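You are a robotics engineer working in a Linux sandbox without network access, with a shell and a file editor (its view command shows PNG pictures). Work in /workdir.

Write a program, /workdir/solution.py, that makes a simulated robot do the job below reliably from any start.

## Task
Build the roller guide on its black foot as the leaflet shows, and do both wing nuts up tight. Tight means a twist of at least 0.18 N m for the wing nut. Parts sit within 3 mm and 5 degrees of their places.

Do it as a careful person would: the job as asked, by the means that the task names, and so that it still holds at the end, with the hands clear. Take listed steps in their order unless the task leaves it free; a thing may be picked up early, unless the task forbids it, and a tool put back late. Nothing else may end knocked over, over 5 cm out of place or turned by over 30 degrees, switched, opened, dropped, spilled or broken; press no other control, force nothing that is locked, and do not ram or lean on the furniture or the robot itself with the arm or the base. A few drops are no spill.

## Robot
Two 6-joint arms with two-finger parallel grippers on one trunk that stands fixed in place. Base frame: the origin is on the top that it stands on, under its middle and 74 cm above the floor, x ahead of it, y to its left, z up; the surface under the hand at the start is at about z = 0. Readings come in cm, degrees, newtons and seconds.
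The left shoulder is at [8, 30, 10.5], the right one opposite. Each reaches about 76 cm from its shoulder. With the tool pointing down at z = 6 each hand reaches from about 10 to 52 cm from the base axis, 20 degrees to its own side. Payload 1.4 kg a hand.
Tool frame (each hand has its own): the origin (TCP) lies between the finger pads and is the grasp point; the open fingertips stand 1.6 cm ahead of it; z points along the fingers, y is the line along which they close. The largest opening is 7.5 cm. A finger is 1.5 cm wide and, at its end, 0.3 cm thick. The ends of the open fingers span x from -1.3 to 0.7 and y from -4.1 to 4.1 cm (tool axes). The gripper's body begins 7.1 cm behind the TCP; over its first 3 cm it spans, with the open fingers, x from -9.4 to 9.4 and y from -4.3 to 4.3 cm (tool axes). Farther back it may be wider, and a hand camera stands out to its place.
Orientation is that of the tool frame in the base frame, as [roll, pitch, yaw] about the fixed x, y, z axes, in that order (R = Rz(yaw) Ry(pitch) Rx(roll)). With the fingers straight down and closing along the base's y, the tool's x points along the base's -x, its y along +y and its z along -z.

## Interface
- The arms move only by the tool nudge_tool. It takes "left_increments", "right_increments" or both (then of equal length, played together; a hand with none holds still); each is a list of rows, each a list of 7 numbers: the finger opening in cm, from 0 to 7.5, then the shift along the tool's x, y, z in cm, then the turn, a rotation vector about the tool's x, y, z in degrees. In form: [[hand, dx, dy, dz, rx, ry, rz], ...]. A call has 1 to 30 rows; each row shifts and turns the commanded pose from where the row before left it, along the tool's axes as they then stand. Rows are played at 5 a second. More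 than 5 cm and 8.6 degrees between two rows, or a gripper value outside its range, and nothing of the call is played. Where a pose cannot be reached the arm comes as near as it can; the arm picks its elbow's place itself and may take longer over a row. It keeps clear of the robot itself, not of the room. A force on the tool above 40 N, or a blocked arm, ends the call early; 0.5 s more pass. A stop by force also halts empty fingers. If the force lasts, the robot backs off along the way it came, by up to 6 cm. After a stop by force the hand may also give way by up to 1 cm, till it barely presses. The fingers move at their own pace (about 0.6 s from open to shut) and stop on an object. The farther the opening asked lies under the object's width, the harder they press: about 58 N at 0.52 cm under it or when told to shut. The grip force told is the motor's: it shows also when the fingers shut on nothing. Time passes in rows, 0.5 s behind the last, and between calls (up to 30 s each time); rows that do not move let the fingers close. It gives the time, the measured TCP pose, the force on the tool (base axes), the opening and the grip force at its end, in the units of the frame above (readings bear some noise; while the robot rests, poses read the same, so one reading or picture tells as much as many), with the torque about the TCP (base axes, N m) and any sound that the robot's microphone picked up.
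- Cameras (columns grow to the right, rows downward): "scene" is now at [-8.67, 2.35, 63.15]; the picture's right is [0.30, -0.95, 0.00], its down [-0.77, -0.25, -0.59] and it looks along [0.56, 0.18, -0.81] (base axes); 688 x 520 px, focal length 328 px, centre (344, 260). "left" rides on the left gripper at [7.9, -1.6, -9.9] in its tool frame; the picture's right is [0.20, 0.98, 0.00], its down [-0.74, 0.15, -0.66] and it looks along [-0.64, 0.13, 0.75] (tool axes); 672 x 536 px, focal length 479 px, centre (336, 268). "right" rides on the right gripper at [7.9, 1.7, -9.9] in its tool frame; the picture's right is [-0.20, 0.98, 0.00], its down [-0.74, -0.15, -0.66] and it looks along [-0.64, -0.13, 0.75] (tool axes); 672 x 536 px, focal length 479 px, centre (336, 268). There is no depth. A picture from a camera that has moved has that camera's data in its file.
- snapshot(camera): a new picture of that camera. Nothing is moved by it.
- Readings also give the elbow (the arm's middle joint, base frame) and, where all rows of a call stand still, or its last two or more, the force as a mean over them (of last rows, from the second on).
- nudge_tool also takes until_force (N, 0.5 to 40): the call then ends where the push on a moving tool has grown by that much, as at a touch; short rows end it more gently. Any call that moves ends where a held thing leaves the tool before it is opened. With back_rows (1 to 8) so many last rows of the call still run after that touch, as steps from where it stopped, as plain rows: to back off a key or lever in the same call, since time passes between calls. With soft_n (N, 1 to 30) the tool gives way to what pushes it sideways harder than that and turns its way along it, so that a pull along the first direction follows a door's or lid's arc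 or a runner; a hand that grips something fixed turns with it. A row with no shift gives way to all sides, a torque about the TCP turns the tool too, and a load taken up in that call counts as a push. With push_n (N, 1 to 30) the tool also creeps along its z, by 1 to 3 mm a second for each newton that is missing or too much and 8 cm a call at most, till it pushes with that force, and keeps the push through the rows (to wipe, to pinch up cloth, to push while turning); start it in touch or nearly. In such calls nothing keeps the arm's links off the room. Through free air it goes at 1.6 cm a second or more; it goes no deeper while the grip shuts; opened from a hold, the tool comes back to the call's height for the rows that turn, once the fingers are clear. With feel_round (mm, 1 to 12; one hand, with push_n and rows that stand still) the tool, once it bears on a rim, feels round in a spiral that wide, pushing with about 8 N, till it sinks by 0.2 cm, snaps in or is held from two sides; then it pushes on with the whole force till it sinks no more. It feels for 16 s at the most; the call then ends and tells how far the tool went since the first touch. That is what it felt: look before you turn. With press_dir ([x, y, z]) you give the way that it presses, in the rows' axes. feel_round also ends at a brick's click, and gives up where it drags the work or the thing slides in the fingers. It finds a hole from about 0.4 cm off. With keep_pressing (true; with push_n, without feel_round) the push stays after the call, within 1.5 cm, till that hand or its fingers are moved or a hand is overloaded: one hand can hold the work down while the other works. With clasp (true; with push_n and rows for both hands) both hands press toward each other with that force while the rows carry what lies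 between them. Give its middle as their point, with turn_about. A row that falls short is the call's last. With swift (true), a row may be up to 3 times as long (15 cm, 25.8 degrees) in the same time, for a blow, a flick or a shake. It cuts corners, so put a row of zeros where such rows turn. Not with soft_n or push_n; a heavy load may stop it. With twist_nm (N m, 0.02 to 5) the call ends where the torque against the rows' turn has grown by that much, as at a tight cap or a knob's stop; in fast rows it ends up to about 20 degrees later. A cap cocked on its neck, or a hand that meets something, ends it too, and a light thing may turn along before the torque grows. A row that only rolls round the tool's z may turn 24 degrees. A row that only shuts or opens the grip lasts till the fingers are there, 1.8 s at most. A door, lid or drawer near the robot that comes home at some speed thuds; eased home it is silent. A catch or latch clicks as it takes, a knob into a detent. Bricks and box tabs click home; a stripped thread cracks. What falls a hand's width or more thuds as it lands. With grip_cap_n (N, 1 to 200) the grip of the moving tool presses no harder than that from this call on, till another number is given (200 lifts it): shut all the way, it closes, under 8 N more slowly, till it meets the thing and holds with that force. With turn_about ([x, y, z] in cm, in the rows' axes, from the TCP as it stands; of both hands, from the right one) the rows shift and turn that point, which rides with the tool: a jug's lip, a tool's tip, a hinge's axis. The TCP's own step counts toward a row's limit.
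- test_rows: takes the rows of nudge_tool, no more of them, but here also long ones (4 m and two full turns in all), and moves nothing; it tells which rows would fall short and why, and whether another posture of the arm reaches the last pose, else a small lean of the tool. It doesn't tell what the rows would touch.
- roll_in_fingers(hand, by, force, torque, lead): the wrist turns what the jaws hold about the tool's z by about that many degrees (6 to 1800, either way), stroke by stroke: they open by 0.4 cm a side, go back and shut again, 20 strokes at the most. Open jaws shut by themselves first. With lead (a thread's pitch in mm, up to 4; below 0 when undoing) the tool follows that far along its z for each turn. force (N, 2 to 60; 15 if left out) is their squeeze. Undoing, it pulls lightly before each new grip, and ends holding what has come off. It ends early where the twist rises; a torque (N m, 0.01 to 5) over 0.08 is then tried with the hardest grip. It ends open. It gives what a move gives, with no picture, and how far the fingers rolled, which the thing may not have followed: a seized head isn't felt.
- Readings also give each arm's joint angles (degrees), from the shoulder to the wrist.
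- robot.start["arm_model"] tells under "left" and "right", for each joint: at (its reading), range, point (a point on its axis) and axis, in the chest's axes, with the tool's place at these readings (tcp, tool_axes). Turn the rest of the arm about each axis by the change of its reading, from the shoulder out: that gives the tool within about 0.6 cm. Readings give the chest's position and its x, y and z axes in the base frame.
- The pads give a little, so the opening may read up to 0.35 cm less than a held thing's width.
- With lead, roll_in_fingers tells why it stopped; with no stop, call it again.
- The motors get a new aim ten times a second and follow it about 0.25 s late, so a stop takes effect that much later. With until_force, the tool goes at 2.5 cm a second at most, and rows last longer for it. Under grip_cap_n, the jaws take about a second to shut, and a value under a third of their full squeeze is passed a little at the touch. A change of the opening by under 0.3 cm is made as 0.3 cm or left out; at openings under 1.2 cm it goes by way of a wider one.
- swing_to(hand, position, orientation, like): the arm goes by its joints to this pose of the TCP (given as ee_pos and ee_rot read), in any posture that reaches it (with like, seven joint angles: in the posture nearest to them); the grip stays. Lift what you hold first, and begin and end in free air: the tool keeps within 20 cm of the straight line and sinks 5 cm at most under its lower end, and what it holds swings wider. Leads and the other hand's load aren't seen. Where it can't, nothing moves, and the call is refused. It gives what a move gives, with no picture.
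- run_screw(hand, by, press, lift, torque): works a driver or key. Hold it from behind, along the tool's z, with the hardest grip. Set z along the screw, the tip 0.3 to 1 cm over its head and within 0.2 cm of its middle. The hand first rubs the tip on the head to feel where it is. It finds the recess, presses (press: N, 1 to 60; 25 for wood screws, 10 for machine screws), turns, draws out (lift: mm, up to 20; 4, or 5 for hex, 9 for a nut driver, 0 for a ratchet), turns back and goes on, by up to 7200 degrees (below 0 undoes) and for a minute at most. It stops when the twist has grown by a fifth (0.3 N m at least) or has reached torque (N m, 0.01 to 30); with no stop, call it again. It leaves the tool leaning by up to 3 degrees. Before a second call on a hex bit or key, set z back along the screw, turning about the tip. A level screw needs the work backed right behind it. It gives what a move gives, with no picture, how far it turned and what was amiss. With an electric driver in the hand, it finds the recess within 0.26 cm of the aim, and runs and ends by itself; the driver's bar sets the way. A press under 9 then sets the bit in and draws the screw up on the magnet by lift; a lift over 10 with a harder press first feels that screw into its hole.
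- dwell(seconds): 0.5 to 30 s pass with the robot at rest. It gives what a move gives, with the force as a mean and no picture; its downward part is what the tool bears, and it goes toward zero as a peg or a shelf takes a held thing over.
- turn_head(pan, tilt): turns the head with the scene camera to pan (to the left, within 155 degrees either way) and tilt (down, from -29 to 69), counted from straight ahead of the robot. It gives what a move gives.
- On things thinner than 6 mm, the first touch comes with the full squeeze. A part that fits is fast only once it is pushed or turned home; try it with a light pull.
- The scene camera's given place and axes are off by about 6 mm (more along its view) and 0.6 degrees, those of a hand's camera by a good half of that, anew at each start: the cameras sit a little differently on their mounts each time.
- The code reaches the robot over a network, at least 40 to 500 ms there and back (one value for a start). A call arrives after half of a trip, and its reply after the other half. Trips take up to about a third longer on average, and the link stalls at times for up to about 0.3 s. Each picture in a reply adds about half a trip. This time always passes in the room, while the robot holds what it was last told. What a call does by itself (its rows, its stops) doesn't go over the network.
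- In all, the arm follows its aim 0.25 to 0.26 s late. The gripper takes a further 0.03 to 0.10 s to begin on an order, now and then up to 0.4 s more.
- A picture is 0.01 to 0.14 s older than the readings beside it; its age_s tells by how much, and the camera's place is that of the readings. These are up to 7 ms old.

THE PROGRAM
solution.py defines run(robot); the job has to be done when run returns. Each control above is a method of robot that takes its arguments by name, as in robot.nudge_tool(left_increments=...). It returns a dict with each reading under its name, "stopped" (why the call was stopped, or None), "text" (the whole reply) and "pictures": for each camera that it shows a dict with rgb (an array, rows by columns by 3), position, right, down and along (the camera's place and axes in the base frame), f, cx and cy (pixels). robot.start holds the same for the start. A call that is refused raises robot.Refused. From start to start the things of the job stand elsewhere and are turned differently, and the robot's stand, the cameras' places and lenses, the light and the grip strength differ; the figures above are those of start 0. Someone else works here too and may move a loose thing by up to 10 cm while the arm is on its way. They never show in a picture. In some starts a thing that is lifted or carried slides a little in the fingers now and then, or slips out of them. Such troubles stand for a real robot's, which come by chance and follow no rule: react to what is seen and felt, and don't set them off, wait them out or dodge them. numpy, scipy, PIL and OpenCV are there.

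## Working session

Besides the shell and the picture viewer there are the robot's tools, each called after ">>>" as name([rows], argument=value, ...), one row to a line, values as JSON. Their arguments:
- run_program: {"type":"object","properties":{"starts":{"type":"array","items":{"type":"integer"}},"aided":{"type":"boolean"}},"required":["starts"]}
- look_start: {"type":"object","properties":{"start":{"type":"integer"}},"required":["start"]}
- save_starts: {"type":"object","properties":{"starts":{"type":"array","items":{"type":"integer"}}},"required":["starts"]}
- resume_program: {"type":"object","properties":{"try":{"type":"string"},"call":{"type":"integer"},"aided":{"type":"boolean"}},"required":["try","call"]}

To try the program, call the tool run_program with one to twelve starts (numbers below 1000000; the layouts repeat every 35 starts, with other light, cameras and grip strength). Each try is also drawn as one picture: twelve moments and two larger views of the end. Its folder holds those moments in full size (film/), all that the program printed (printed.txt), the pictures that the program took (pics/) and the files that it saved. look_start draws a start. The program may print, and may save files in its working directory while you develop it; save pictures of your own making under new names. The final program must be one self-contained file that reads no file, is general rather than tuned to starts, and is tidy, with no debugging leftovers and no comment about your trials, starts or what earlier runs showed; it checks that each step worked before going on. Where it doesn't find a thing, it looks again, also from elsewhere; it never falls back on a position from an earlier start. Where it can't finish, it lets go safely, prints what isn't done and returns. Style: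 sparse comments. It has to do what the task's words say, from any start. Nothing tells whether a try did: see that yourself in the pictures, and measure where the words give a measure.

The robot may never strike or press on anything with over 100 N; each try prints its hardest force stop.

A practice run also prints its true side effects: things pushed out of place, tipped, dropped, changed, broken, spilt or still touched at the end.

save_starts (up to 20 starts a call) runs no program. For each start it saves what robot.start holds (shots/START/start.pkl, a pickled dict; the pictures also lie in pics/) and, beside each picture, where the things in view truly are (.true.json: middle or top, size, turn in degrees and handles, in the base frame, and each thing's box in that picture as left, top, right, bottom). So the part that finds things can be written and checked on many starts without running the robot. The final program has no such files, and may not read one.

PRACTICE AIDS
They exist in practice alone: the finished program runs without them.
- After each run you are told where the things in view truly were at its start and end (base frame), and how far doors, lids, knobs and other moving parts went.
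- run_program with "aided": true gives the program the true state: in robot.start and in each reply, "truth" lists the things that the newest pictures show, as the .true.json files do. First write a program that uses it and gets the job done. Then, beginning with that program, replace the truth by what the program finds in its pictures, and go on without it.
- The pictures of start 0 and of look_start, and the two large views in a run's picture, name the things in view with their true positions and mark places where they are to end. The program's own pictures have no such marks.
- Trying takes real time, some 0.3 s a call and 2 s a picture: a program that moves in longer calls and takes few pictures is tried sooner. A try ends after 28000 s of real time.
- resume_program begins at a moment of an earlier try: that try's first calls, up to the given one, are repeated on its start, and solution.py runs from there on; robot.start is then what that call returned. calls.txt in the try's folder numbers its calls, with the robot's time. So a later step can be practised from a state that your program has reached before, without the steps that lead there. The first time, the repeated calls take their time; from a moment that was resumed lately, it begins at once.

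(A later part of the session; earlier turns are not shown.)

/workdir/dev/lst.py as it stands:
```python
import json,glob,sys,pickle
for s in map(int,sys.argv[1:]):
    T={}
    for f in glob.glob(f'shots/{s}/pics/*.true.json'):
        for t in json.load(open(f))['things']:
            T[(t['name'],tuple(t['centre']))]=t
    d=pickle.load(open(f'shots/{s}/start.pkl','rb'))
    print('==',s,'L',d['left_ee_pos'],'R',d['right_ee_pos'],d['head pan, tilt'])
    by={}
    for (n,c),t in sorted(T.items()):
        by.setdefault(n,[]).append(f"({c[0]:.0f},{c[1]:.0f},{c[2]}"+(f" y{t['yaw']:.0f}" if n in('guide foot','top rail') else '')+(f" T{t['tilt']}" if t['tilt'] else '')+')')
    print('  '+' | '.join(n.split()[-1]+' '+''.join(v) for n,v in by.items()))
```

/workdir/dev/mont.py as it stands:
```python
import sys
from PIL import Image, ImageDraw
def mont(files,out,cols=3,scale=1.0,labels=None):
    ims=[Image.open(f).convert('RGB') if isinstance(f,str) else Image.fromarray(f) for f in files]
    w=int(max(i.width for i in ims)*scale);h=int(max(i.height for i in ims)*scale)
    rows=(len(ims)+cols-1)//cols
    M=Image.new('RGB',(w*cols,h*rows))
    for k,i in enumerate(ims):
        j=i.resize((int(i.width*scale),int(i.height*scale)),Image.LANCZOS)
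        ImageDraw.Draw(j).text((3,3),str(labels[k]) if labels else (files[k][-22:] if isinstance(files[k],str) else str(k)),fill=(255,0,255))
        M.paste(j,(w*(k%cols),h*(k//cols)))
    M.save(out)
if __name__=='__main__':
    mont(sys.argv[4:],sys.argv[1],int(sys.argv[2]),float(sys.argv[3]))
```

View /workdir/v/a.png

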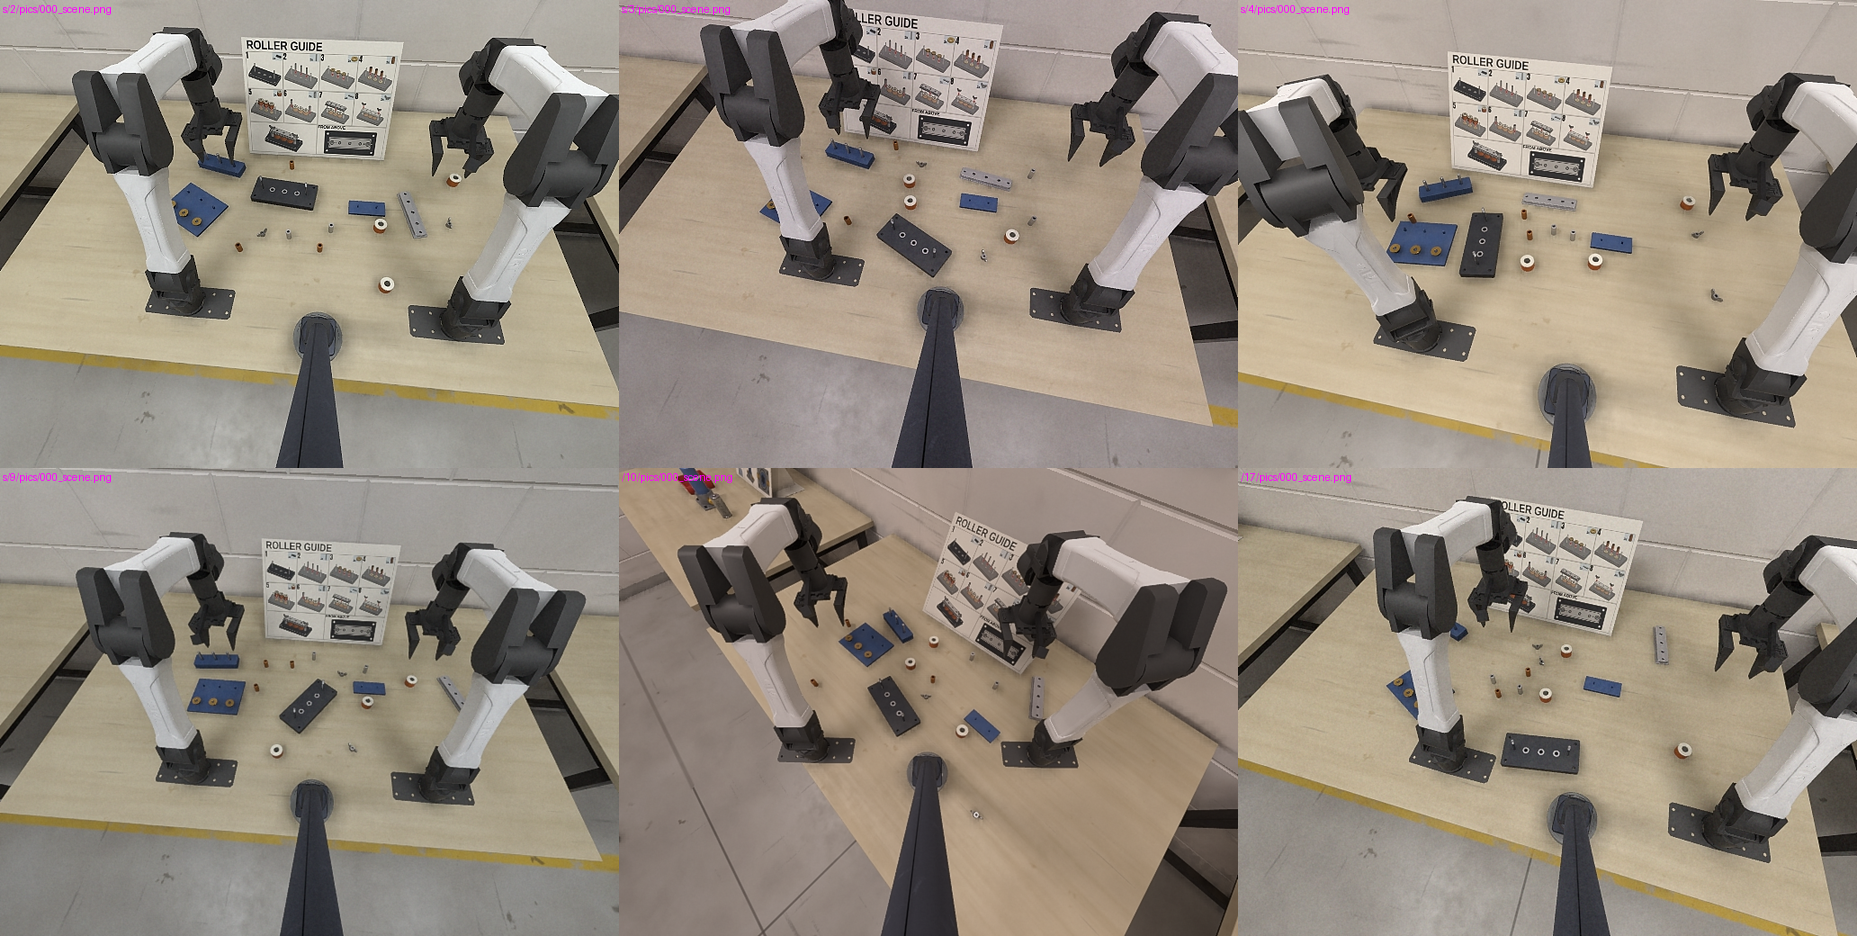

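```bash
cd /workdir; python3 -c "
import numpy,scipy,cv2,PIL;print(numpy.__version__,scipy.__version__,cv2.__version__,PIL.__version__)"; which gcc g++ cc
cat > solution.py <<'E'
import numpy as np, time, pickle
def show(tag,r,h='left'):
    print(tag,r['time'],r[h+'_ee_pos'],r[h+'_ee_rot'],r[h+'_contact_force'],r[h+'_width'],r[h+'_joint angles'],r['stopped'],list(r['pictures']))
def run(robot):
    print([a for a in dir(robot) if not a.startswith('_')])
    show('start',robot.start)
    t=time.time()
    r=robot.nudge_tool(left_increments=[[7.5,0,0,0,0,0,0]]); print(r['text']); print([k for k in r]); print(time.time()-t)
    for i in range(3):
        r=robot.nudge_tool(left_increments=[[7.5,0,0,0,0,0,0]]); show('zero',r)
    r=robot.nudge_tool(left_increments=[[7.5,0,0,-2,0,0,0]]*3); show('up6',r)
    for i in range(6):
        r=robot.nudge_tool(left_increments=[[7.5,0.1,0,0,0,0,0]]); show('x+.1',r)
    for i in range(6):
        r=robot.nudge_tool(left_increments=[[7.5,-0.1,0,0,0,0,0]]); show('x-.1',r)
    for i in range(4):
        r=robot.nudge_tool(left_increments=[[7.5,0,0.1,0,0,0,0]]); show('y+.1',r)
    t=time.time()
    r=robot.test_rows(left_increments=[[7.5,-30,0,0,0,0,0]]); print(r); print(time.time()-t)
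    t=time.time()
    r=robot.swing_to(hand='left',position=[36,14,14],orientation=[180,0,150]); print(r['text']); print(time.time()-t)
    t=time.time()
    r=robot.snapshot(camera='left'); print(r['text'],[k for k in r]); print(r.get('truth')); print(time.time()-t)
    t=time.time()
    r=robot.dwell(seconds=1); show('dwell',r); print(time.time()-t)
    r=robot.nudge_tool(left_increments=[[0,0,0,0,0,0,0]]); show('shut',r)
    r=robot.swing_to(hand='right',position=[36,-14,14],orientation=[180,0,-120]); show('sw',r,'right')
    r=robot.nudge_tool(left_increments=[[3,0,0,0,0,0,0]],right_increments=[[3,0,0,0,0,0,0]]); show('both',r)
    r=robot.turn_head(pan=0,tilt=50); show('head',r)
E
```

```text
2.3.5 1.16.1 4.12.0 12.3.0which: no gcc in (/usr/local/sbin:/usr/local/bin:/usr/sbin:/usr/bin:/sbin:/bin)
which: no g++ in (/usr/local/sbin:/usr/local/bin:/usr/sbin:/usr/bin:/sbin:/bin)
which: no cc in (/usr/local/sbin:/usr/local/bin:/usr/sbin:/usr/bin:/sbin:/bin)
```

>>> run_program(starts=[2], aided=true)

```text
start 2: the program ran to its end; ended at 24 s after 29 calls; force stops 0; side effects: none; picture: runs/004_start2/film.png
truly, at the start (base frame, cm): guide foot middle [38.6, 12.3, 3.4], turned 84.0 degrees; steel axle middle [48.6, 37.2, 3.1], turned -104.0 degrees; bronze bush middle [49.0, 11.5, 1.4], turned -98.0 degrees; guide roller middle [46.8, -36.0, 1.3], turned -10.0 degrees; steel axle middle [47.5, 32.8, 3.1], turned -104.0 degrees; thrust washer middle [29.0, 38.4, 1.9], turned -119.0 degrees; bronze bush middle [20.1, 21.4, 1.4], turned 117.0 degrees; guide roller middle [29.4, -14.2, 1.3], turned 95.0 degrees; steel axle middle [46.5, 28.5, 3.1], turned -104.0 degrees; thrust washer middle [26.5, 34.1, 1.9], turned -119.0 degrees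; bronze bush middle [21.7, 1.0, 1.4], turned 59.0 degrees; guide roller middle [13.3, -15.0, 1.3], turned -101.0 degrees; top rail middle [34.7, -23.2, 0.6], turned -166.0 degrees; spacer middle [27.6, -1.4, 1.6], turned 27.0 degrees; spacer middle [24.8, 9.3, 1.6], turned 15.0 degrees; wing nut middle [32.0, -32.7, 0.9], turned 0.0 degrees
truly, at the end (base frame, cm): guide foot middle [38.6, 12.3, 3.4], turned 84.0 degrees; bronze bush middle [49.0, 11.5, 1.4], turned -98.0 degrees; guide roller middle [46.8, -36.0, 1.3], turned -10.0 degrees; steel axle middle [47.5, 32.8, 3.1], turned -104.0 degrees; bronze bush middle [20.1, 21.4, 1.4], turned 117.0 degrees; guide roller middle [29.4, -14.2, 1.3], turned 95.0 degrees; steel axle middle [46.5, 28.5, 3.1], turned -104.0 degrees; thrust washer middle [26.5, 34.1, 1.9], turned -119.0 degrees; bronze bush middle [21.7, 1.0, 1.4], turned 59.0 degrees; guide roller middle [13.3, -15.0, 1.3], turned -101.0 degrees; top rail middle [34.7, -23.2, 0.6], turned -166.0 degrees; spacer middle [27.6, -1.4, 1.6], turned 27.0 degrees; spacer middle [24.8, 9.3, 1.6], turned 15.0 degrees; wing nut middle [32.0, -32.7, 0.9], turned 0.0 degrees; wing nut middle [25.0, 16.4, 0.9], turned -44.0 degrees; spacer board middle [35.5, -11.0, 0.9], turned -90.0 degrees
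oot_top_z': [0.0, 2.8]}, {'name': 'guide roller', 'centre': [46.8, -36.0, 1.3], 'size': [3.2, 3.2, 2.6], 'yaw': -10.0, 'tilt': 0, 'foot_top_z': [0.0, 2.6]}, {'name': 'steel axle', 'centre': [47.5, 32.8, 3.1], 'size': [0.8, 0.8, 5.4], 'yaw': -104.0, 'tilt': 0, 'foot_top_z': [0.4, 5.8]}, {'name': 'thrust washer', 'centre': [29.0, 38.4, 1.9], 'size': [2.4, 2.4, 0.3], 'yaw': -119.0, 'tilt': 0, 'foot_top_z': [1.7, 2.0]}, {'name': 'bronze bush', 'centre': [20.1, 21.4, 1.4], 'size': [1.4, 1.4, 2.8], 'yaw': 117.0, 'tilt': 0, 'foot_top_z': [0.0, 2.8]}, {'name': 'guide roller', 'centre': [29.4, -14.2, 1.3], 'size': [3.2, 3.2, 2.6], 'yaw': 95.0, 'tilt': 0, 'foot_top_z': [0.0, 2.6]}, {'name': 'steel axle', 'centre': [46.5, 28.5, 3.1], 'size': [0.8, 0.8, 5.4], 'yaw': -104.0, 'tilt': 0, 'foot_top_z': [0.4, 5.8]}, {'name': 'thrust washer', 'centre': [26.5, 34.1, 1.9], 'size': [2.4, 2.4, 0.3], 'yaw': -119.0, 'tilt': 0, 'foot_top_z': [1.7, 2.0]}, {'name': 'bronze bush', 'centre': [21.7, 1.0, 1.4], 'size': [1.4, 1.4, 2.8], 'yaw': 59.0, 'tilt': 0, 'foot_top_z': [0.0, 2.8]}, {'name': 'guide roller', 'centre': [13.3, -15.0, 1.3], 'size': [3.2, 3.2, 2.6], 'yaw': -101.0, 'tilt': 0, 'foot_top_z': [0.0, 2.6]}, {'name': 'top rail', 'centre': [34.7, -23.2, 0.6], 'size': [14.8, 3.8, 1.2], 'yaw': -166.0, 'tilt': 0, 'foot_top_z': [0.0, 1.2]}, {'name': 'spacer', 'centre': [27.6, -1.4, 1.6], 'size': [1.3, 1.3, 3.2], 'yaw': 27.0, 'tilt': 0, 'foot_top_z': [0.0, 3.2]}, {'name': 'spacer', 'centre': [24.8, 9.3, 1.6], 'size': [1.3, 1.3, 3.2], 'yaw': 15.0, 'tilt': 0, 'foot_top_z': [0.0, 3.2]}, {'name': 'wing nut', 'centre': [32.0, -32.7, 0.9], 'size': [3.2, 1.4, 1.7], 'yaw': 0.0, 'tilt': 0, 'foot_top_z': [0.0, 1.7]}, {'name': 'wing nut', 'centre': [25.0, 16.4, 0.9], 'size': [3.2, 1.4, 1.7], 'yaw': -44.0, 'tilt':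 0, 'foot_top_z': [0.0, 1.7]}]
1.2358195781707764
dwell 19.4 [35.8, 13.8, 14.03] [-179.3, -0.2, 150.3] [0.5, -1.2, 0.2] 7.5 [28.4, 25.7, 0.0, 69.4, 85.1, 89.3, -1.3] None []
1.8734209537506104
shut 20.7 [35.84, 13.92, 14.04] [-179.6, -0.3, 150.1] [0.2, -0.9, 0.2] 0.0 [28.4, 25.7, 0.0, 69.5, 85.1, 89.6, -1.5] None []
sw 21.9 [36.13, -13.65, 13.12] [179.4, -0.1, -120.1] [-0.3, 1.2, -1.8] 7.5 [31.7, 25.1, 0.0, 72.5, 82.8, 89.5, -28.1] None []
both 23.2 [35.86, 13.92, 14.04] [-179.6, -0.2, 150.2] [0.7, -1.5, 0.8] 3.01 [28.3, 25.7, 0.0, 69.5, 85.1, 89.6, -1.5] None []
head 24.4 [35.86, 13.92, 14.04] [-179.6, -0.2, 150.2] [0.6, -0.3, 1.5] 3.01 [28.3, 25.7, 0.0, 69.5, 85.0, 89.6, -1.5] None []
```

```bash
cd /workdir; cut -c1-420 runs/004_start2/printed.txt; ls -R runs/004_start2 | head -50; head -5 runs/004_start2/calls.txt | cut -c1-300
```

```text
['Refused', 'start']
start 0.0 [39.94, 29.48, 11.75] [-179.4, -0.2, -180.0] [0.0, -1.0, -0.4] 7.5 [0.5, 25.1, 0.0, 75.6, 79.4, 89.4, 0.6] None ['scene', 'right', 'left']
time: 0.8
left_ee_pos: [39.95, 29.45, 11.74]
left_ee_rot: [-179.4, -0.1, -180.0]
left_contact_force: [-0.1, 0.1, 0.0]
left_mean force: [0.05, -0.16, 0.07]
left_wrist_torque: [-0.03, -0.03, -0.01]
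left_width: 7.5
left_grasp_force: 0.0
left_joint angles: [0.6, 25.1, 0.0, 75.6, 79.4, 89.4, 0.6]
left_elbow: [19.2, 29.9, 34.39]
right_ee_pos: [39.62, -29.55, 12.3]
right_ee_rot: [179.5, -1.7, 179.8]
right_contact_force: [0.1, -0.4, 0.0]
right_mean force: [0.25, 0.17, 0.02]
right_wrist_torque: [0.0, 0.03, 0.0]
right_width: 7.5
right_grasp_force: 0.1
right_joint angles: [0.4, 26.0, 0.0, 73.3, 82.4, 89.5, 0.7]
right_elbow: [19.61, -29.89, 34.19]
left joints allow a turn about the tool's z of: [120.0, -120.0]
chest position: [-0.02, -0.01, 10.49]
chest axes: [[1.0, 0.0, 0.0], [0.0, 1.0, 0.0], [0.0, 0.0, 1.0]]
head pan, tilt: [4.9, 59.9]
['stopped', 'text', 'time', 'left_ee_pos', 'left_ee_rot', 'left_contact_force', 'left_mean force', 'left_wrist_torque', 'left_width', 'left_grasp_force', 'left_joint angles', 'left_elbow', 'right_ee_pos', 'right_ee_rot', 'right_contact_force', 'right_mean force', 'right_wrist_torque', 'right_width', 'right_grasp_force', 'right_joint angles', 'right_elbow', "left joints allow a turn about the tool's z of", 'chest posi
0.8815882205963135
zero 1.6 [39.95, 29.45, 11.74] [-179.4, -0.1, -180.0] [0.7, 0.1, 0.7] 7.5 [0.6, 25.1, 0.0, 75.6, 79.4, 89.4, 0.6] None []
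zero 2.3 [39.95, 29.45, 11.74] [-179.4, -0.1, -180.0] [-0.1, -0.4, -0.1] 7.5 [0.6, 25.1, 0.0, 75.6, 79.4, 89.4, 0.6] None []
zero 3.1 [39.95, 29.45, 11.74] [-179.4, -0.1, -180.0] [-1.1, 0.3, -0.1] 7.5 [0.6, 25.1, 0.0, 75.6, 79.4, 89.4, 0.6] None []
up6 4.1 [39.85, 29.46, 15.49] [-179.3, 0.9, -180.0] [-3.6, 0.2, -2.7] 7.5 [0.5, 25.1, 0.0, 66.9, 87.1, 89.3, 0.5] None []
x+.1 4.8 [39.89, 29.43, 15.49] [-179.3, 1.0, -180.0] [-0.7, -0.6, 0.4] 7.5 [0.6, 25.1, 0.0, 66.8, 87.0, 89.4, 0.6] None []
x+.1 5.6 [39.85, 29.44, 15.36] [-179.3, 0.8, -180.0] [1.8, 0.5, 1.6] 7.5 [0.5, 25.1, 0.0, 67.1, 87.0, 89.4, 0.5] None []
x+.1 6.4 [39.84, 29.44, 15.35] [-179.4, 0.7, 180.0] [1.4, -0.4, 0.6] 7.5 [0.5, 25.1, 0.0, 67.1, 87.0, 89.4, 0.5] None []
x+.1 7.2 [39.7, 29.48, 15.22] [-179.4, 0.4, -179.9] [2.8, 0.0, 0.6] 7.5 [0.5, 25.1, 0.0, 67.5, 87.0, 89.4, 0.5] None []
x+.1 7.9 [39.59, 29.51, 15.12] [-179.4, 0.1, -179.9] [5.8, -0.1, 2.6] 7.5 [0.5, 25.1, 0.0, 67.9, 87.0, 89.4, 0.5] None []
x+.1 8.8 [39.35, 29.5, 14.93] [-179.4, -0.7, -179.9] [-1.0, -0.8, -0.5] 7.5 [0.4, 25.1, 0.0, 68.4, 87.1, 89.4, 0.5] None []
x-.1 9.6 [39.37, 29.46, 14.93] [-179.4, -0.6, 180.0] [1.0, -0.5, 0.2] 7.5 [0.5, 25.1, 0.0, 68.4, 87.1, 89.4, 0.6] None []
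x-.1 10.4 [39.36, 29.45, 14.92] [-179.4, -0.6, 180.0] [-0.1, -0.9, -1.3] 7.5 [0.5, 25.1, 0.0, 68.4, 87.1, 89.4, 0.6] None []
x-.1 11.1 [39.48, 29.48, 15.06] [-179.4, -0.2, -179.9] [-1.8, 0.3, -1.2] 7.5 [0.5, 25.1, 0.0, 68.0, 87.1, 89.4, 0.5] None []
x-.1 11.9 [39.57, 29.46, 15.19] [-179.4, 0.1, 180.0] [-7.2, 0.3, -3.7] 7.5 [0.5, 25.1, 0.0, 67.6, 87.2, 89.4, 0.6] None []
x-.1 12.7 [39.81, 29.51, 15.4] [-179.4, 0.7, -179.9] [-3.6, -0.7, -2.7] 7.5 [0.4, 25.2, 0.0, 67.0, 87.2, 89.4, 0.5] None []
x-.1 13.5 [39.82, 29.51, 15.4] [-179.4, 0.7, -179.9] [-4.6, -0.1, -2.1] 7.5 [0.4, 25.2, 0.0, 67.0, 87.2, 89.4, 0.5] None []
y+.1 14.2 [39.97, 29.52, 15.39] [-179.4, 0.8, -179.9] [-5.0, -0.4, -3.0] 7.5 [0.4, 25.4, 0.0, 66.6, 87.2, 89.4, 0.5] None []
y+.1 15.0 [40.0, 29.55, 15.39] [-179.4, 0.9, -179.9] [-1.2, -0.1, -0.6] 7.5 [0.4, 25.4, 0.0, 66.6, 87.1, 89.4, 0.5] None []
y+.1 15.8 [39.98, 29.56, 15.38] [-179.4, 0.8, -179.9] [-3.9, -1.2, -2.3] 7.5 [0.4, 25.4, 0.0, 66.6, 87.2, 89.4, 0.5] None []
y+.1 16.6 [39.98, 29.68, 15.39] [-179.4, 0.8, -179.8] [-3.5, -0.5, -1.5] 7.5 [0.2, 25.4, 0.0, 66.6, 87.2, 89.4, 0.4] None []
{'stopped': None, 'text': 'left hand would fall short: row 1 (row 1: joint 4 at its end (1 is at the shoulder); short by 29.1 cm and 0.0 degrees; no clear posture reaches the last pose from here)', 'left hand would fall short': 'row 1 (row 1: joint 4 at its end (1 is at the shoulder); short by 29.1 cm and 0.0 degrees; no clear posture reaches the last pose from here)', 'truth': [{'name': 'guide foot', 'centre': [38.6
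0.8519999980926514
time: 17.7
left_ee_pos: [35.91, 13.76, 14.2]
left_ee_rot: [-179.4, 0.2, 150.6]
left_contact_force: [3.8, -1.5, 2.2]
left_wrist_torque: [-0.02, 0.08, 0.0]
left_width: 7.5
left_grasp_force: 0.1
left_joint angles: [28.3, 25.7, 0.0, 69.0, 85.1, 89.4, -1.1]
left_elbow: [17.81, 23.61, 34.31]
right_ee_pos: [39.61, -29.58, 12.3]
right_ee_rot: [179.6, -1.7, 179.7]
right_contact_force: [0.9, 1.0, 0.8]
right_wrist_torque: [-0.01, 0.01, -0.02]
right_width: 7.5
right_grasp_force: 0.0
right_joint angles: [0.4, 26.0, 0.0, 73.3, 82.4, 89.5, 0.7]
right_elbow: [19.61, -29.89, 34.19]
chest position: [-0.02, -0.01, 10.49]
chest axes: [[1.0, 0.0, 0.0], [0.0, 1.0, 0.0], [0.0, 0.0, 1.0]]
head pan, tilt: [4.9, 59.9]
1.5144715309143066
taken ['stopped', 'text', 'taken', 'truth', 'pictures']
[{'name': 'guide foot', 'centre': [38.6, 12.3, 3.4], 'size': [18.0, 8.0, 6.7], 'yaw': 84.0, 'tilt': 0, 'foot_top_z': [0.0, 6.7]}, {'name': 'bronze bush', 'centre': [49.0, 11.5, 1.4], 'size': [1.4, 1.4, 2.8], 'yaw': -98.0, 'tilt': 0, 'foot_top_z': [0.0, 2.8]}, {'name': 'guide roller', 'centre': [46.8, -36.0, 1.3], 'size': [3.2, 3.2, 2.6], 'yaw': -10.0, 'tilt': 0, 'foot_top_z': [0.0, 2.6]}, {'name': 'steel axle', 'cent
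1.2358195781707764
dwell 19.4 [35.8, 13.8, 14.03] [-179.3, -0.2, 150.3] [0.5, -1.2, 0.2] 7.5 [28.4, 25.7, 0.0, 69.4, 85.1, 89.3, -1.3] None []
1.8734209537506104
shut 20.7 [35.84, 13.92, 14.04] [-179.6, -0.3, 150.1] [0.2, -0.9, 0.2] 0.0 [28.4, 25.7, 0.0, 69.5, 85.1, 89.6, -1.5] None []
sw 21.9 [36.13, -13.65, 13.12] [179.4, -0.1, -120.1] [-0.3, 1.2, -1.8] 7.5 [31.7, 25.1, 0.0, 72.5, 82.8, 89.5, -28.1] None []
both 23.2 [35.86, 13.92, 14.04] [-179.6, -0.2, 150.2] [0.7, -1.5, 0.8] 3.01 [28.3, 25.7, 0.0, 69.5, 85.1, 89.6, -1.5] None []
head 24.4 [35.86, 13.92, 14.04] [-179.6, -0.2, 150.2] [0.6, -0.3, 1.5] 3.01 [28.3, 25.7, 0.0, 69.5, 85.0, 89.6, -1.5] None []
runs/004_start2:
calls.txt
film
film.png
pics
printed.txt
solution.py

runs/004_start2/film:
00_0s.png
01_0s.png
02_6s.png
03_6s.png
04_11s.png
05_11s.png
06_17s.png
07_17s.png
08_22s.png
09_22s.png
10_24s.png
11_24s.png

runs/004_start2/pics:
000_left.json
000_left.png
000_right.json
000_right.png
000_scene.json
000_scene.png
027_left.json
027_left.png
1 0.8 s nudge_tool
2 1.6 s nudge_tool
3 2.3 s nudge_tool
4 3.1 s nudge_tool
5 4.1 s nudge_tool
```

View /workdir/runs/004_start2/film.png

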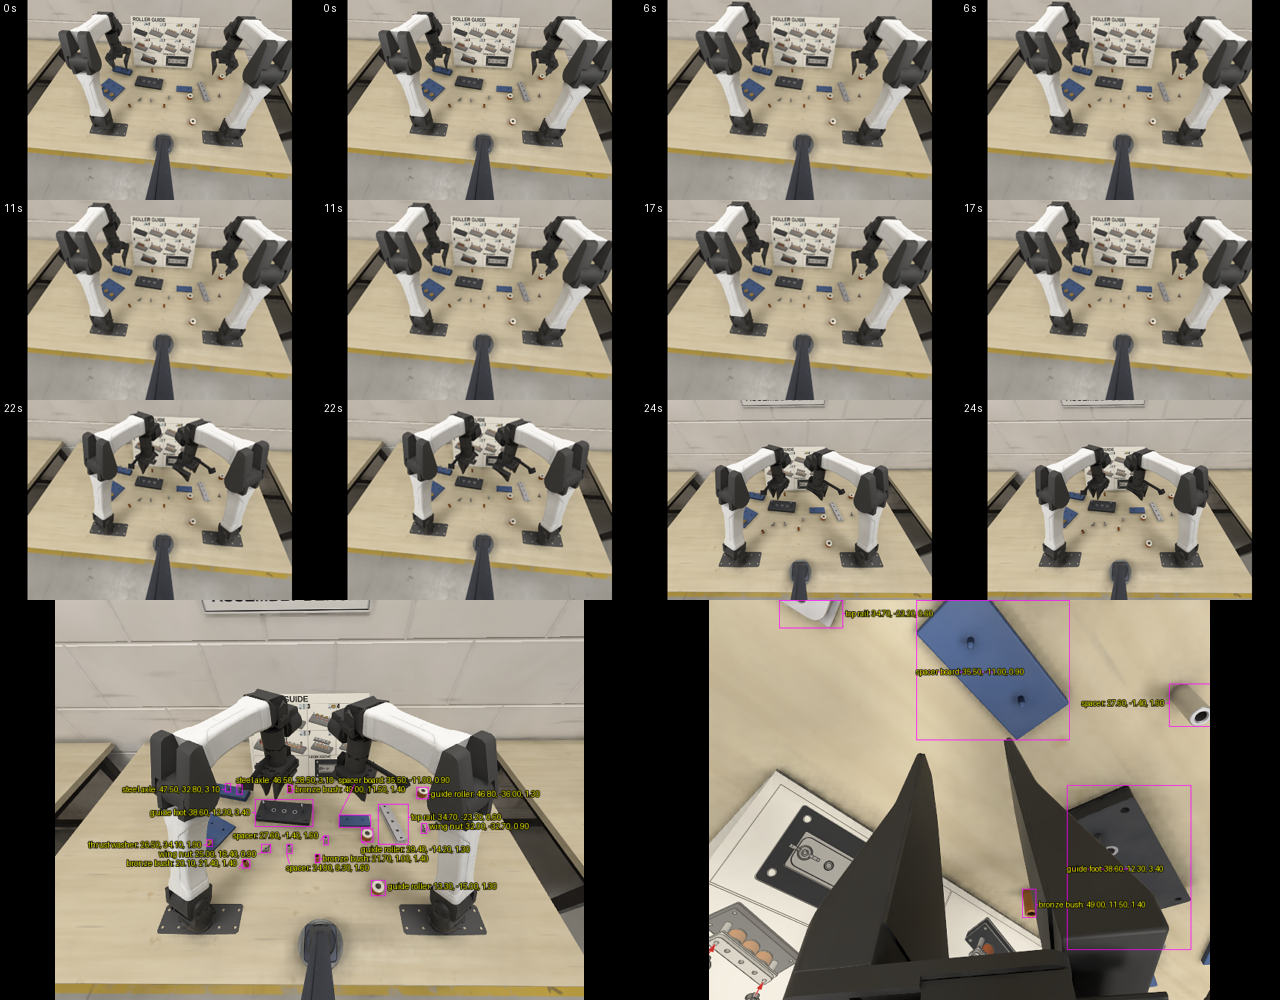

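```bash
cd /workdir; python3 -c "
from PIL import Image
a=Image.open('runs/004_start2/film/11_24s.png'); print(a.size)
w,h=a.size
a=a.crop((int(w*.3),int(h*.2),int(w*.7),int(h*.6))).resize((800,600),Image.LANCZOS)
b=Image.open('runs/004_start2/pics/027_left.png')
M=Image.new('RGB',(800+672,600));M.paste(a,(0,0));M.paste(b,(800,0));M.save('v/a.png')
"
cat > dev/kin.py <<'E'
import numpy as np, pickle
from scipy.spatial.transform import Rotation as Rot
def rv(v): return Rot.from_rotvec(v).as_matrix()
class Kin:
    def __init__(s,start,hand):
        m=start['arm_model'][hand]; idx=[0,1,3,4,5,6]
        s.idx=idx; c=np.array(start['chest position'])
        s.at=np.array(m['at'])[idx]; s.rng=np.array(m['range'])[idx]
        s.pt=np.array(m['point'])[idx]+c; s.ax=np.array(m['axis'])[idx]; s.ax/=np.linalg.norm(s.ax,axis=1)[:,None]
        s.tcp=np.array(m['tcp'])+c; s.R0=Rot.from_matrix(np.array(m['tool_axes']).T).as_matrix()
    def fk(s,q,jac=False):
        R=np.eye(3);t=np.zeros(3);A=[];P=[]
        for i in range(6):
            A.append(R@s.ax[i]);P.append(R@s.pt[i]+t)
            Q=rv(s.ax[i]*np.radians(q[i]-s.at[i]))
            t=t+R@(s.pt[i]-Q@s.pt[i]);R=R@Q
        p=R@s.tcp+t;Rt=R@s.R0
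        if jac:
            A=np.array(A);P=np.array(P)
            return p,Rt,np.vstack([np.cross(A,p-P).T,A.T]),P
        return p,Rt
    def ik(s,p,R,q0=None,lim=True):
        q=np.array(s.at if q0 is None else q0,float)
        for k in range(60):
            a,B,J,_=s.fk(q,True)
            e=np.r_[p-a,20*Rot.from_matrix(R@B.T).as_rotvec()]
            if np.linalg.norm(e)<1e-3:break
            J[3:]*=20
            d=np.linalg.solve(J.T@J+1e-1*np.eye(6),J.T@e)
            d*=min(1,.3/np.abs(d).max())
            q=q+np.degrees(d)
            if lim:q=np.clip(q,s.rng[:,0],s.rng[:,1])
        return q,np.linalg.norm(e)
def tool(yaw,pitch):
    return Rot.from_euler('ZY',[yaw,-pitch],degrees=True).as_matrix()@np.diag([-1.,1,-1])
E
python3 - <<'E'
import sys;sys.path.insert(0,'/workdir/dev')
from kin import *
st=pickle.load(open('/workdir/shots/2/start.pkl','rb'))
K=Kin(st,'left')
print(tool(0,30)[:,2])
for z in (1,4,8,11,15,20):
  print('z',z)
  out=[]
  for r in (8,12,16,20,25,30,35,40,45,50,55,60,65,70):
    ok=[p for p in range(-40,85,5) if K.ik(np.array([6+r,30,z]),tool(0,p))[1]<.01]
    out.append(f"{r}:[{ok[0]},{ok[-1]}]" if ok else f'{r}:-')
  print(' '.join(out))
E
```

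```text
(640, 400)
[ 0.5        0.        -0.8660254]
z 1
8:[-40,30] 12:[-40,40] 16:[-40,50] 20:[-40,50] 25:[-35,55] 30:[-30,65] 35:[-20,75] 40:[-10,80] 45:[0,80] 50:[10,80] 55:[20,80] 60:[30,80] 65:[45,80] 70:[55,80]
z 4
8:[-40,35] 12:[-40,45] 16:[-40,55] 20:[-40,60] 25:[-30,60] 30:[-25,70] 35:[-15,80] 40:[-5,80] 45:[0,80] 50:[10,80] 55:[25,80] 60:[35,80] 65:[45,80] 70:[60,80]
z 8
8:[-40,40] 12:[-40,50] 16:[-35,55] 20:[-30,65] 25:[-25,70] 30:[-15,75] 35:[-10,80] 40:[0,80] 45:[5,80] 50:[15,80] 55:[25,80] 60:[40,80] 65:[50,80] 70:[60,80]
z 11
8:[-20,45] 12:[-25,55] 16:[-20,60] 20:[-20,70] 25:[-15,80] 30:[-10,80] 35:[-5,80] 40:[0,80] 45:[10,80] 50:[20,80] 55:[30,80] 60:[40,80] 65:[50,80] 70:[65,80]
z 15
8:[10,55] 12:[0,60] 16:[-5,65] 20:[-5,75] 25:[-5,80] 30:[0,80] 35:[5,80] 40:[10,80] 45:[15,80] 50:[25,80] 55:[35,80] 60:[45,80] 65:[55,80] 70:[65,80]
z 20
8:[30,65] 12:[20,70] 16:[10,75] 20:[10,80] 25:[10,80] 30:[10,80] 35:[15,80] 40:[15,80] 45:[25,80] 50:[30,80] 55:[40,80] 60:[50,80] 65:[60,80] 70:[75,80]
```

View /workdir/v/a.png

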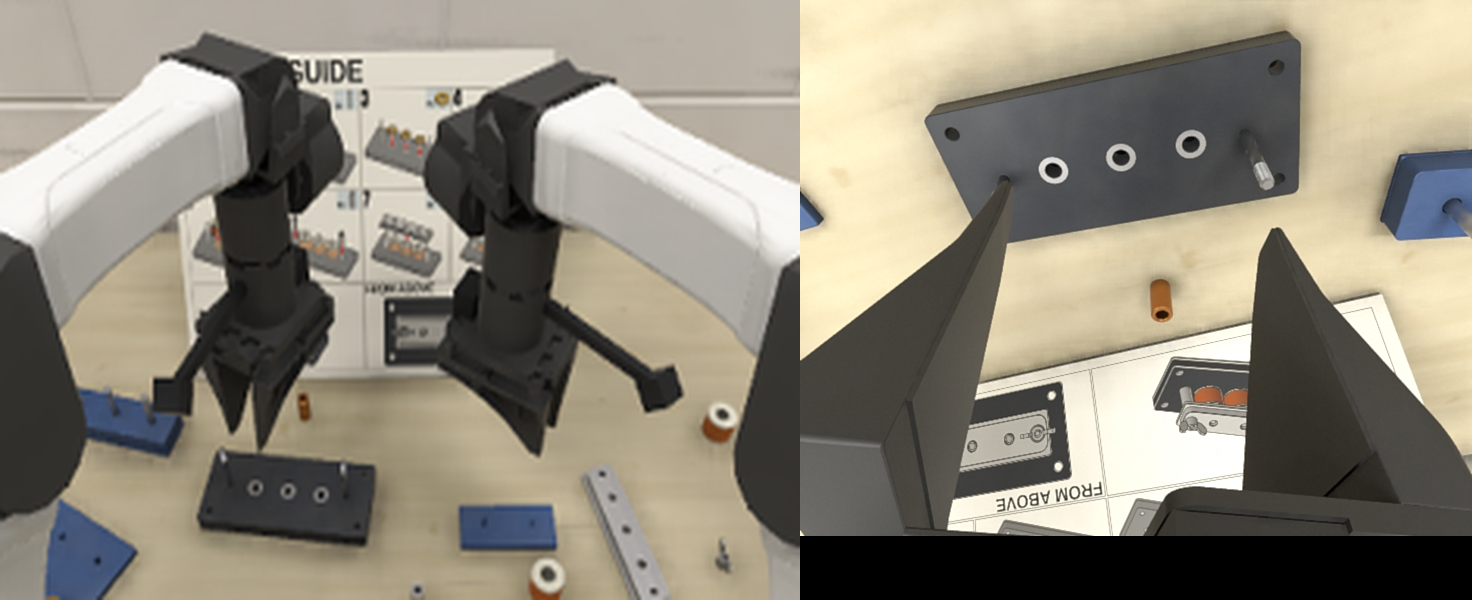

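```bash
cd /workdir; cat > dev/explib.py <<'E'
import numpy as np, time, pickle
LOG=[]
def rec(tag,r):
    d={k:v for k,v in r.items() if k not in('text','truth','pictures')}
    d['pictures']={c:{a:b for a,b in p.items() if a!='rgb'} for c,p in r['pictures'].items()}
    d['tag']=tag; LOG.append(d); return r
def show(tag,r,h='left'):
    rec(tag,r)
    print(tag,r['time'],r[h+'_ee_pos'],r[h+'_ee_rot'],r[h+'_contact_force'],r[h+'_width'],r[h+'_joint angles'],r['stopped'])
def save(): pickle.dump(LOG,open('log.pkl','wb'))
def rpy(R): return Rot.from_matrix(R).as_euler('xyz',degrees=True).tolist()
E
cat > dev/exp2.py <<'E'
def run(robot):
    st=robot.start; rec('start',st)
    foot=np.array([t for t in st['truth'] if t['name']=='guide foot'][0]['centre'])*[1,1,0]+[0,0,1.5]
    rng=np.random.default_rng(1)
    for hand,by,N in(('left',30,22),('right',-30,12)):
        K=Kin(st,hand); n=0
        cam=np.array([7.9,-1.6 if hand=='left' else 1.7,-9.9])
        az=np.degrees(np.arctan2(foot[1]-by,foot[0]-6))
        for k in range(3000):
            R=tool(az+rng.uniform(-100,100),rng.uniform(-15,40))@rv([np.radians(rng.uniform(-15,15)),0,0])
            d=np.array([-np.sin(.42),-.1*np.sign(cam[1]),np.cos(.42)]);d/=np.linalg.norm(d)
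            p=foot-R@d*rng.uniform(20,30)-R@cam
            if p[2]<10.5 or p[0]>42 or (p+R@cam)[2]<12: continue
            q,e=K.ik(p,R)
            if e>.01 or np.any(q<K.rng[:,0]+2) or np.any(q>K.rng[:,1]-2): continue
            try: r=robot.swing_to(hand=hand,position=p.tolist(),orientation=rpy(R))
            except robot.Refused as ex: print('ref',ex); continue
            rec(('goal',hand,q),r)
            r=rec('dw',robot.dwell(seconds=.5))
            rec(('pic',hand),robot.snapshot(camera=hand)); n+=1
            if n>=N:break
        robot.swing_to(hand=hand,position=[25,by*1.5,14],orientation=rpy(tool(by,10)))
    rec(('pic','scene'),robot.snapshot(camera='scene'))
    save()
E
cat dev/kin.py dev/explib.py dev/exp2.py > solution.py
```

```text
(no output)
```

>>> run_program(starts=[9,29], aided=true)

```text
start 9: the program ran to its end; ended at 108 s after 105 calls; force stops 0; side effects: none; picture: runs/005_start9/film.png
truly, at the start (base frame, cm): guide foot middle [27.7, 2.5, 3.4], turned 144.0 degrees; steel axle middle [41.6, 38.9, 3.1], turned -86.0 degrees; thrust washer middle [25.9, 36.0, 1.9], turned -90.0 degrees; bronze bush middle [42.1, 17.9, 1.4], turned 68.0 degrees; guide roller middle [12.3, 10.1, 1.3], turned -177.0 degrees; steel axle middle [41.9, 34.4, 3.1], turned -86.0 degrees; thrust washer middle [25.9, 31.0, 1.9], turned -90.0 degrees; bronze bush middle [42.4, 9.2, 1.4], turned -174.0 degrees; guide roller middle [38.4, -29.2, 1.3], turned -146.0 degrees; steel axle middle [42.3, 29.9, 3.1], turned -86.0 degrees; thrust washer middle [25.8, 26.0, 1.9], turned -90.0 degrees; bronze bush middle [32.2, 19.2, 1.4], turned 103.0 degrees; guide roller middle [29.4, -14.8, 1.3], turned 137.0 degrees;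 top rail middle [35.0, -42.6, 0.6], turned -161.0 degrees; spacer middle [42.1, -14.9, 1.6], turned 78.0 degrees; spacer middle [46.5, 2.2, 1.6], turned -126.0 degrees
truly, at the end (base frame, cm): guide foot middle [27.7, 2.5, 3.4], turned 144.0 degrees; steel axle middle [41.6, 38.9, 3.1], turned -86.0 degrees; thrust washer middle [25.9, 36.0, 1.9], turned -90.0 degrees; bronze bush middle [42.1, 17.9, 1.4], turned 68.0 degrees; guide roller middle [12.3, 10.1, 1.3], turned -177.0 degrees; steel axle middle [41.9, 34.4, 3.1], turned -86.0 degrees; thrust washer middle [25.9, 31.0, 1.9], turned -90.0 degrees; bronze bush middle [42.4, 9.2, 1.4], turned -174.0 degrees; guide roller middle [38.4, -29.2, 1.3], turned -146.0 degrees; steel axle middle [42.3, 29.9, 3.1], turned -86.0 degrees; thrust washer middle [25.8, 26.0, 1.9], turned -90.0 degrees; bronze bush middle [32.2, 19.2, 1.4], turned 103.0 degrees; guide roller middle [29.4, -14.8, 1.3], turned 137.0 degrees; top rail middle [35.0, -42.6, 0.6], turned -161.0 degrees; spacer middle [42.1, -14.9, 1.6], turned 78.0 degrees; spacer middle [46.5, 2.2, 1.6], turned -126.0 degrees

start 29: the program ran to its end; ended at 90 s after 105 calls; force stops 0; side effects: none; picture: runs/005_start29/film.png
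truly, at the start (base frame, cm): guide foot middle [30.4, 6.2, 3.4], turned -157.0 degrees; steel axle middle [45.0, 36.5, 3.1], turned -91.0 degrees; thrust washer middle [27.8, 30.4, 1.9], turned -96.0 degrees; bronze bush middle [40.1, 21.7, 1.4], turned -178.0 degrees; guide roller middle [29.2, -31.5, 1.3], turned 132.0 degrees; steel axle middle [44.9, 32.0, 3.1], turned -91.0 degrees; thrust washer middle [27.3, 25.4, 1.9], turned -96.0 degrees; bronze bush middle [43.1, 7.8, 1.4], turned 13.0 degrees; guide roller middle [40.5, -32.8, 1.3], turned 24.0 degrees; steel axle middle [44.8, 27.5, 3.1], turned -91.0 degrees; thrust washer middle [26.7, 20.4, 1.9], turned -96.0 degrees; bronze bush middle [9.0, 14.9, 1.4], turned 22.0 degrees; top rail middle [46.7, -8.0, 0.6], turned -108.0 degrees; spacer middle [25.0, -4.2, 1.6], turned 11.0 degrees; spacer middle [39.0, -13.0, 1.6], turned 139.0 degrees; wing nut middle [12.8, -6.6, 0.9], turned -131.0 degrees
truly, at the end (base frame, cm): guide foot middle [30.4, 6.2, 3.4], turned -157.0 degrees; steel axle middle [45.0, 36.5, 3.1], turned -91.0 degrees; thrust washer middle [27.8, 30.4, 1.9], turned -96.0 degrees; bronze bush middle [40.1, 21.7, 1.4], turned -178.0 degrees; guide roller middle [29.2, -31.5, 1.3], turned 132.0 degrees; steel axle middle [44.9, 32.0, 3.1], turned -91.0 degrees; thrust washer middle [27.3, 25.4, 1.9], turned -96.0 degrees; bronze bush middle [43.1, 7.8, 1.4], turned 13.0 degrees; guide roller middle [40.5, -32.8, 1.3], turned 24.0 degrees; steel axle middle [44.8, 27.5, 3.1], turned -91.0 degrees; thrust washer middle [26.7, 20.4, 1.9], turned -96.0 degrees; bronze bush middle [9.0, 14.9, 1.4], turned 22.0 degrees; guide roller middle [20.9, -42.5, 1.3], turned -96.0 degrees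; top rail middle [46.7, -8.0, 0.6], turned -108.0 degrees; spacer middle [25.0, -4.2, 1.6], turned 11.0 degrees; spacer middle [39.0, -13.0, 1.6], turned 139.0 degrees
```

```bash
cd /workdir; ls runs; cat runs/*start9/printed.txt | head
```

```text
002_start1
004_start2
005_start29
005_start9
```

```bash
cd /workdir; ls runs/005_start9 runs/005_start9/pics | head -20; python3 dev/mont.py v/a.png 4 0.7 $(ls runs/005_start9/pics/*.png | sed -n '4~3p' | head -12)
```

```text
runs/005_start9:
calls.txt
film
film.png
log.pkl
pics
printed.txt
solution.py

runs/005_start9/pics:
000_left.json
000_left.png
000_right.json
000_right.png
000_scene.json
000_scene.png
003_left.json
003_left.png
007_left.json
007_left.png
```

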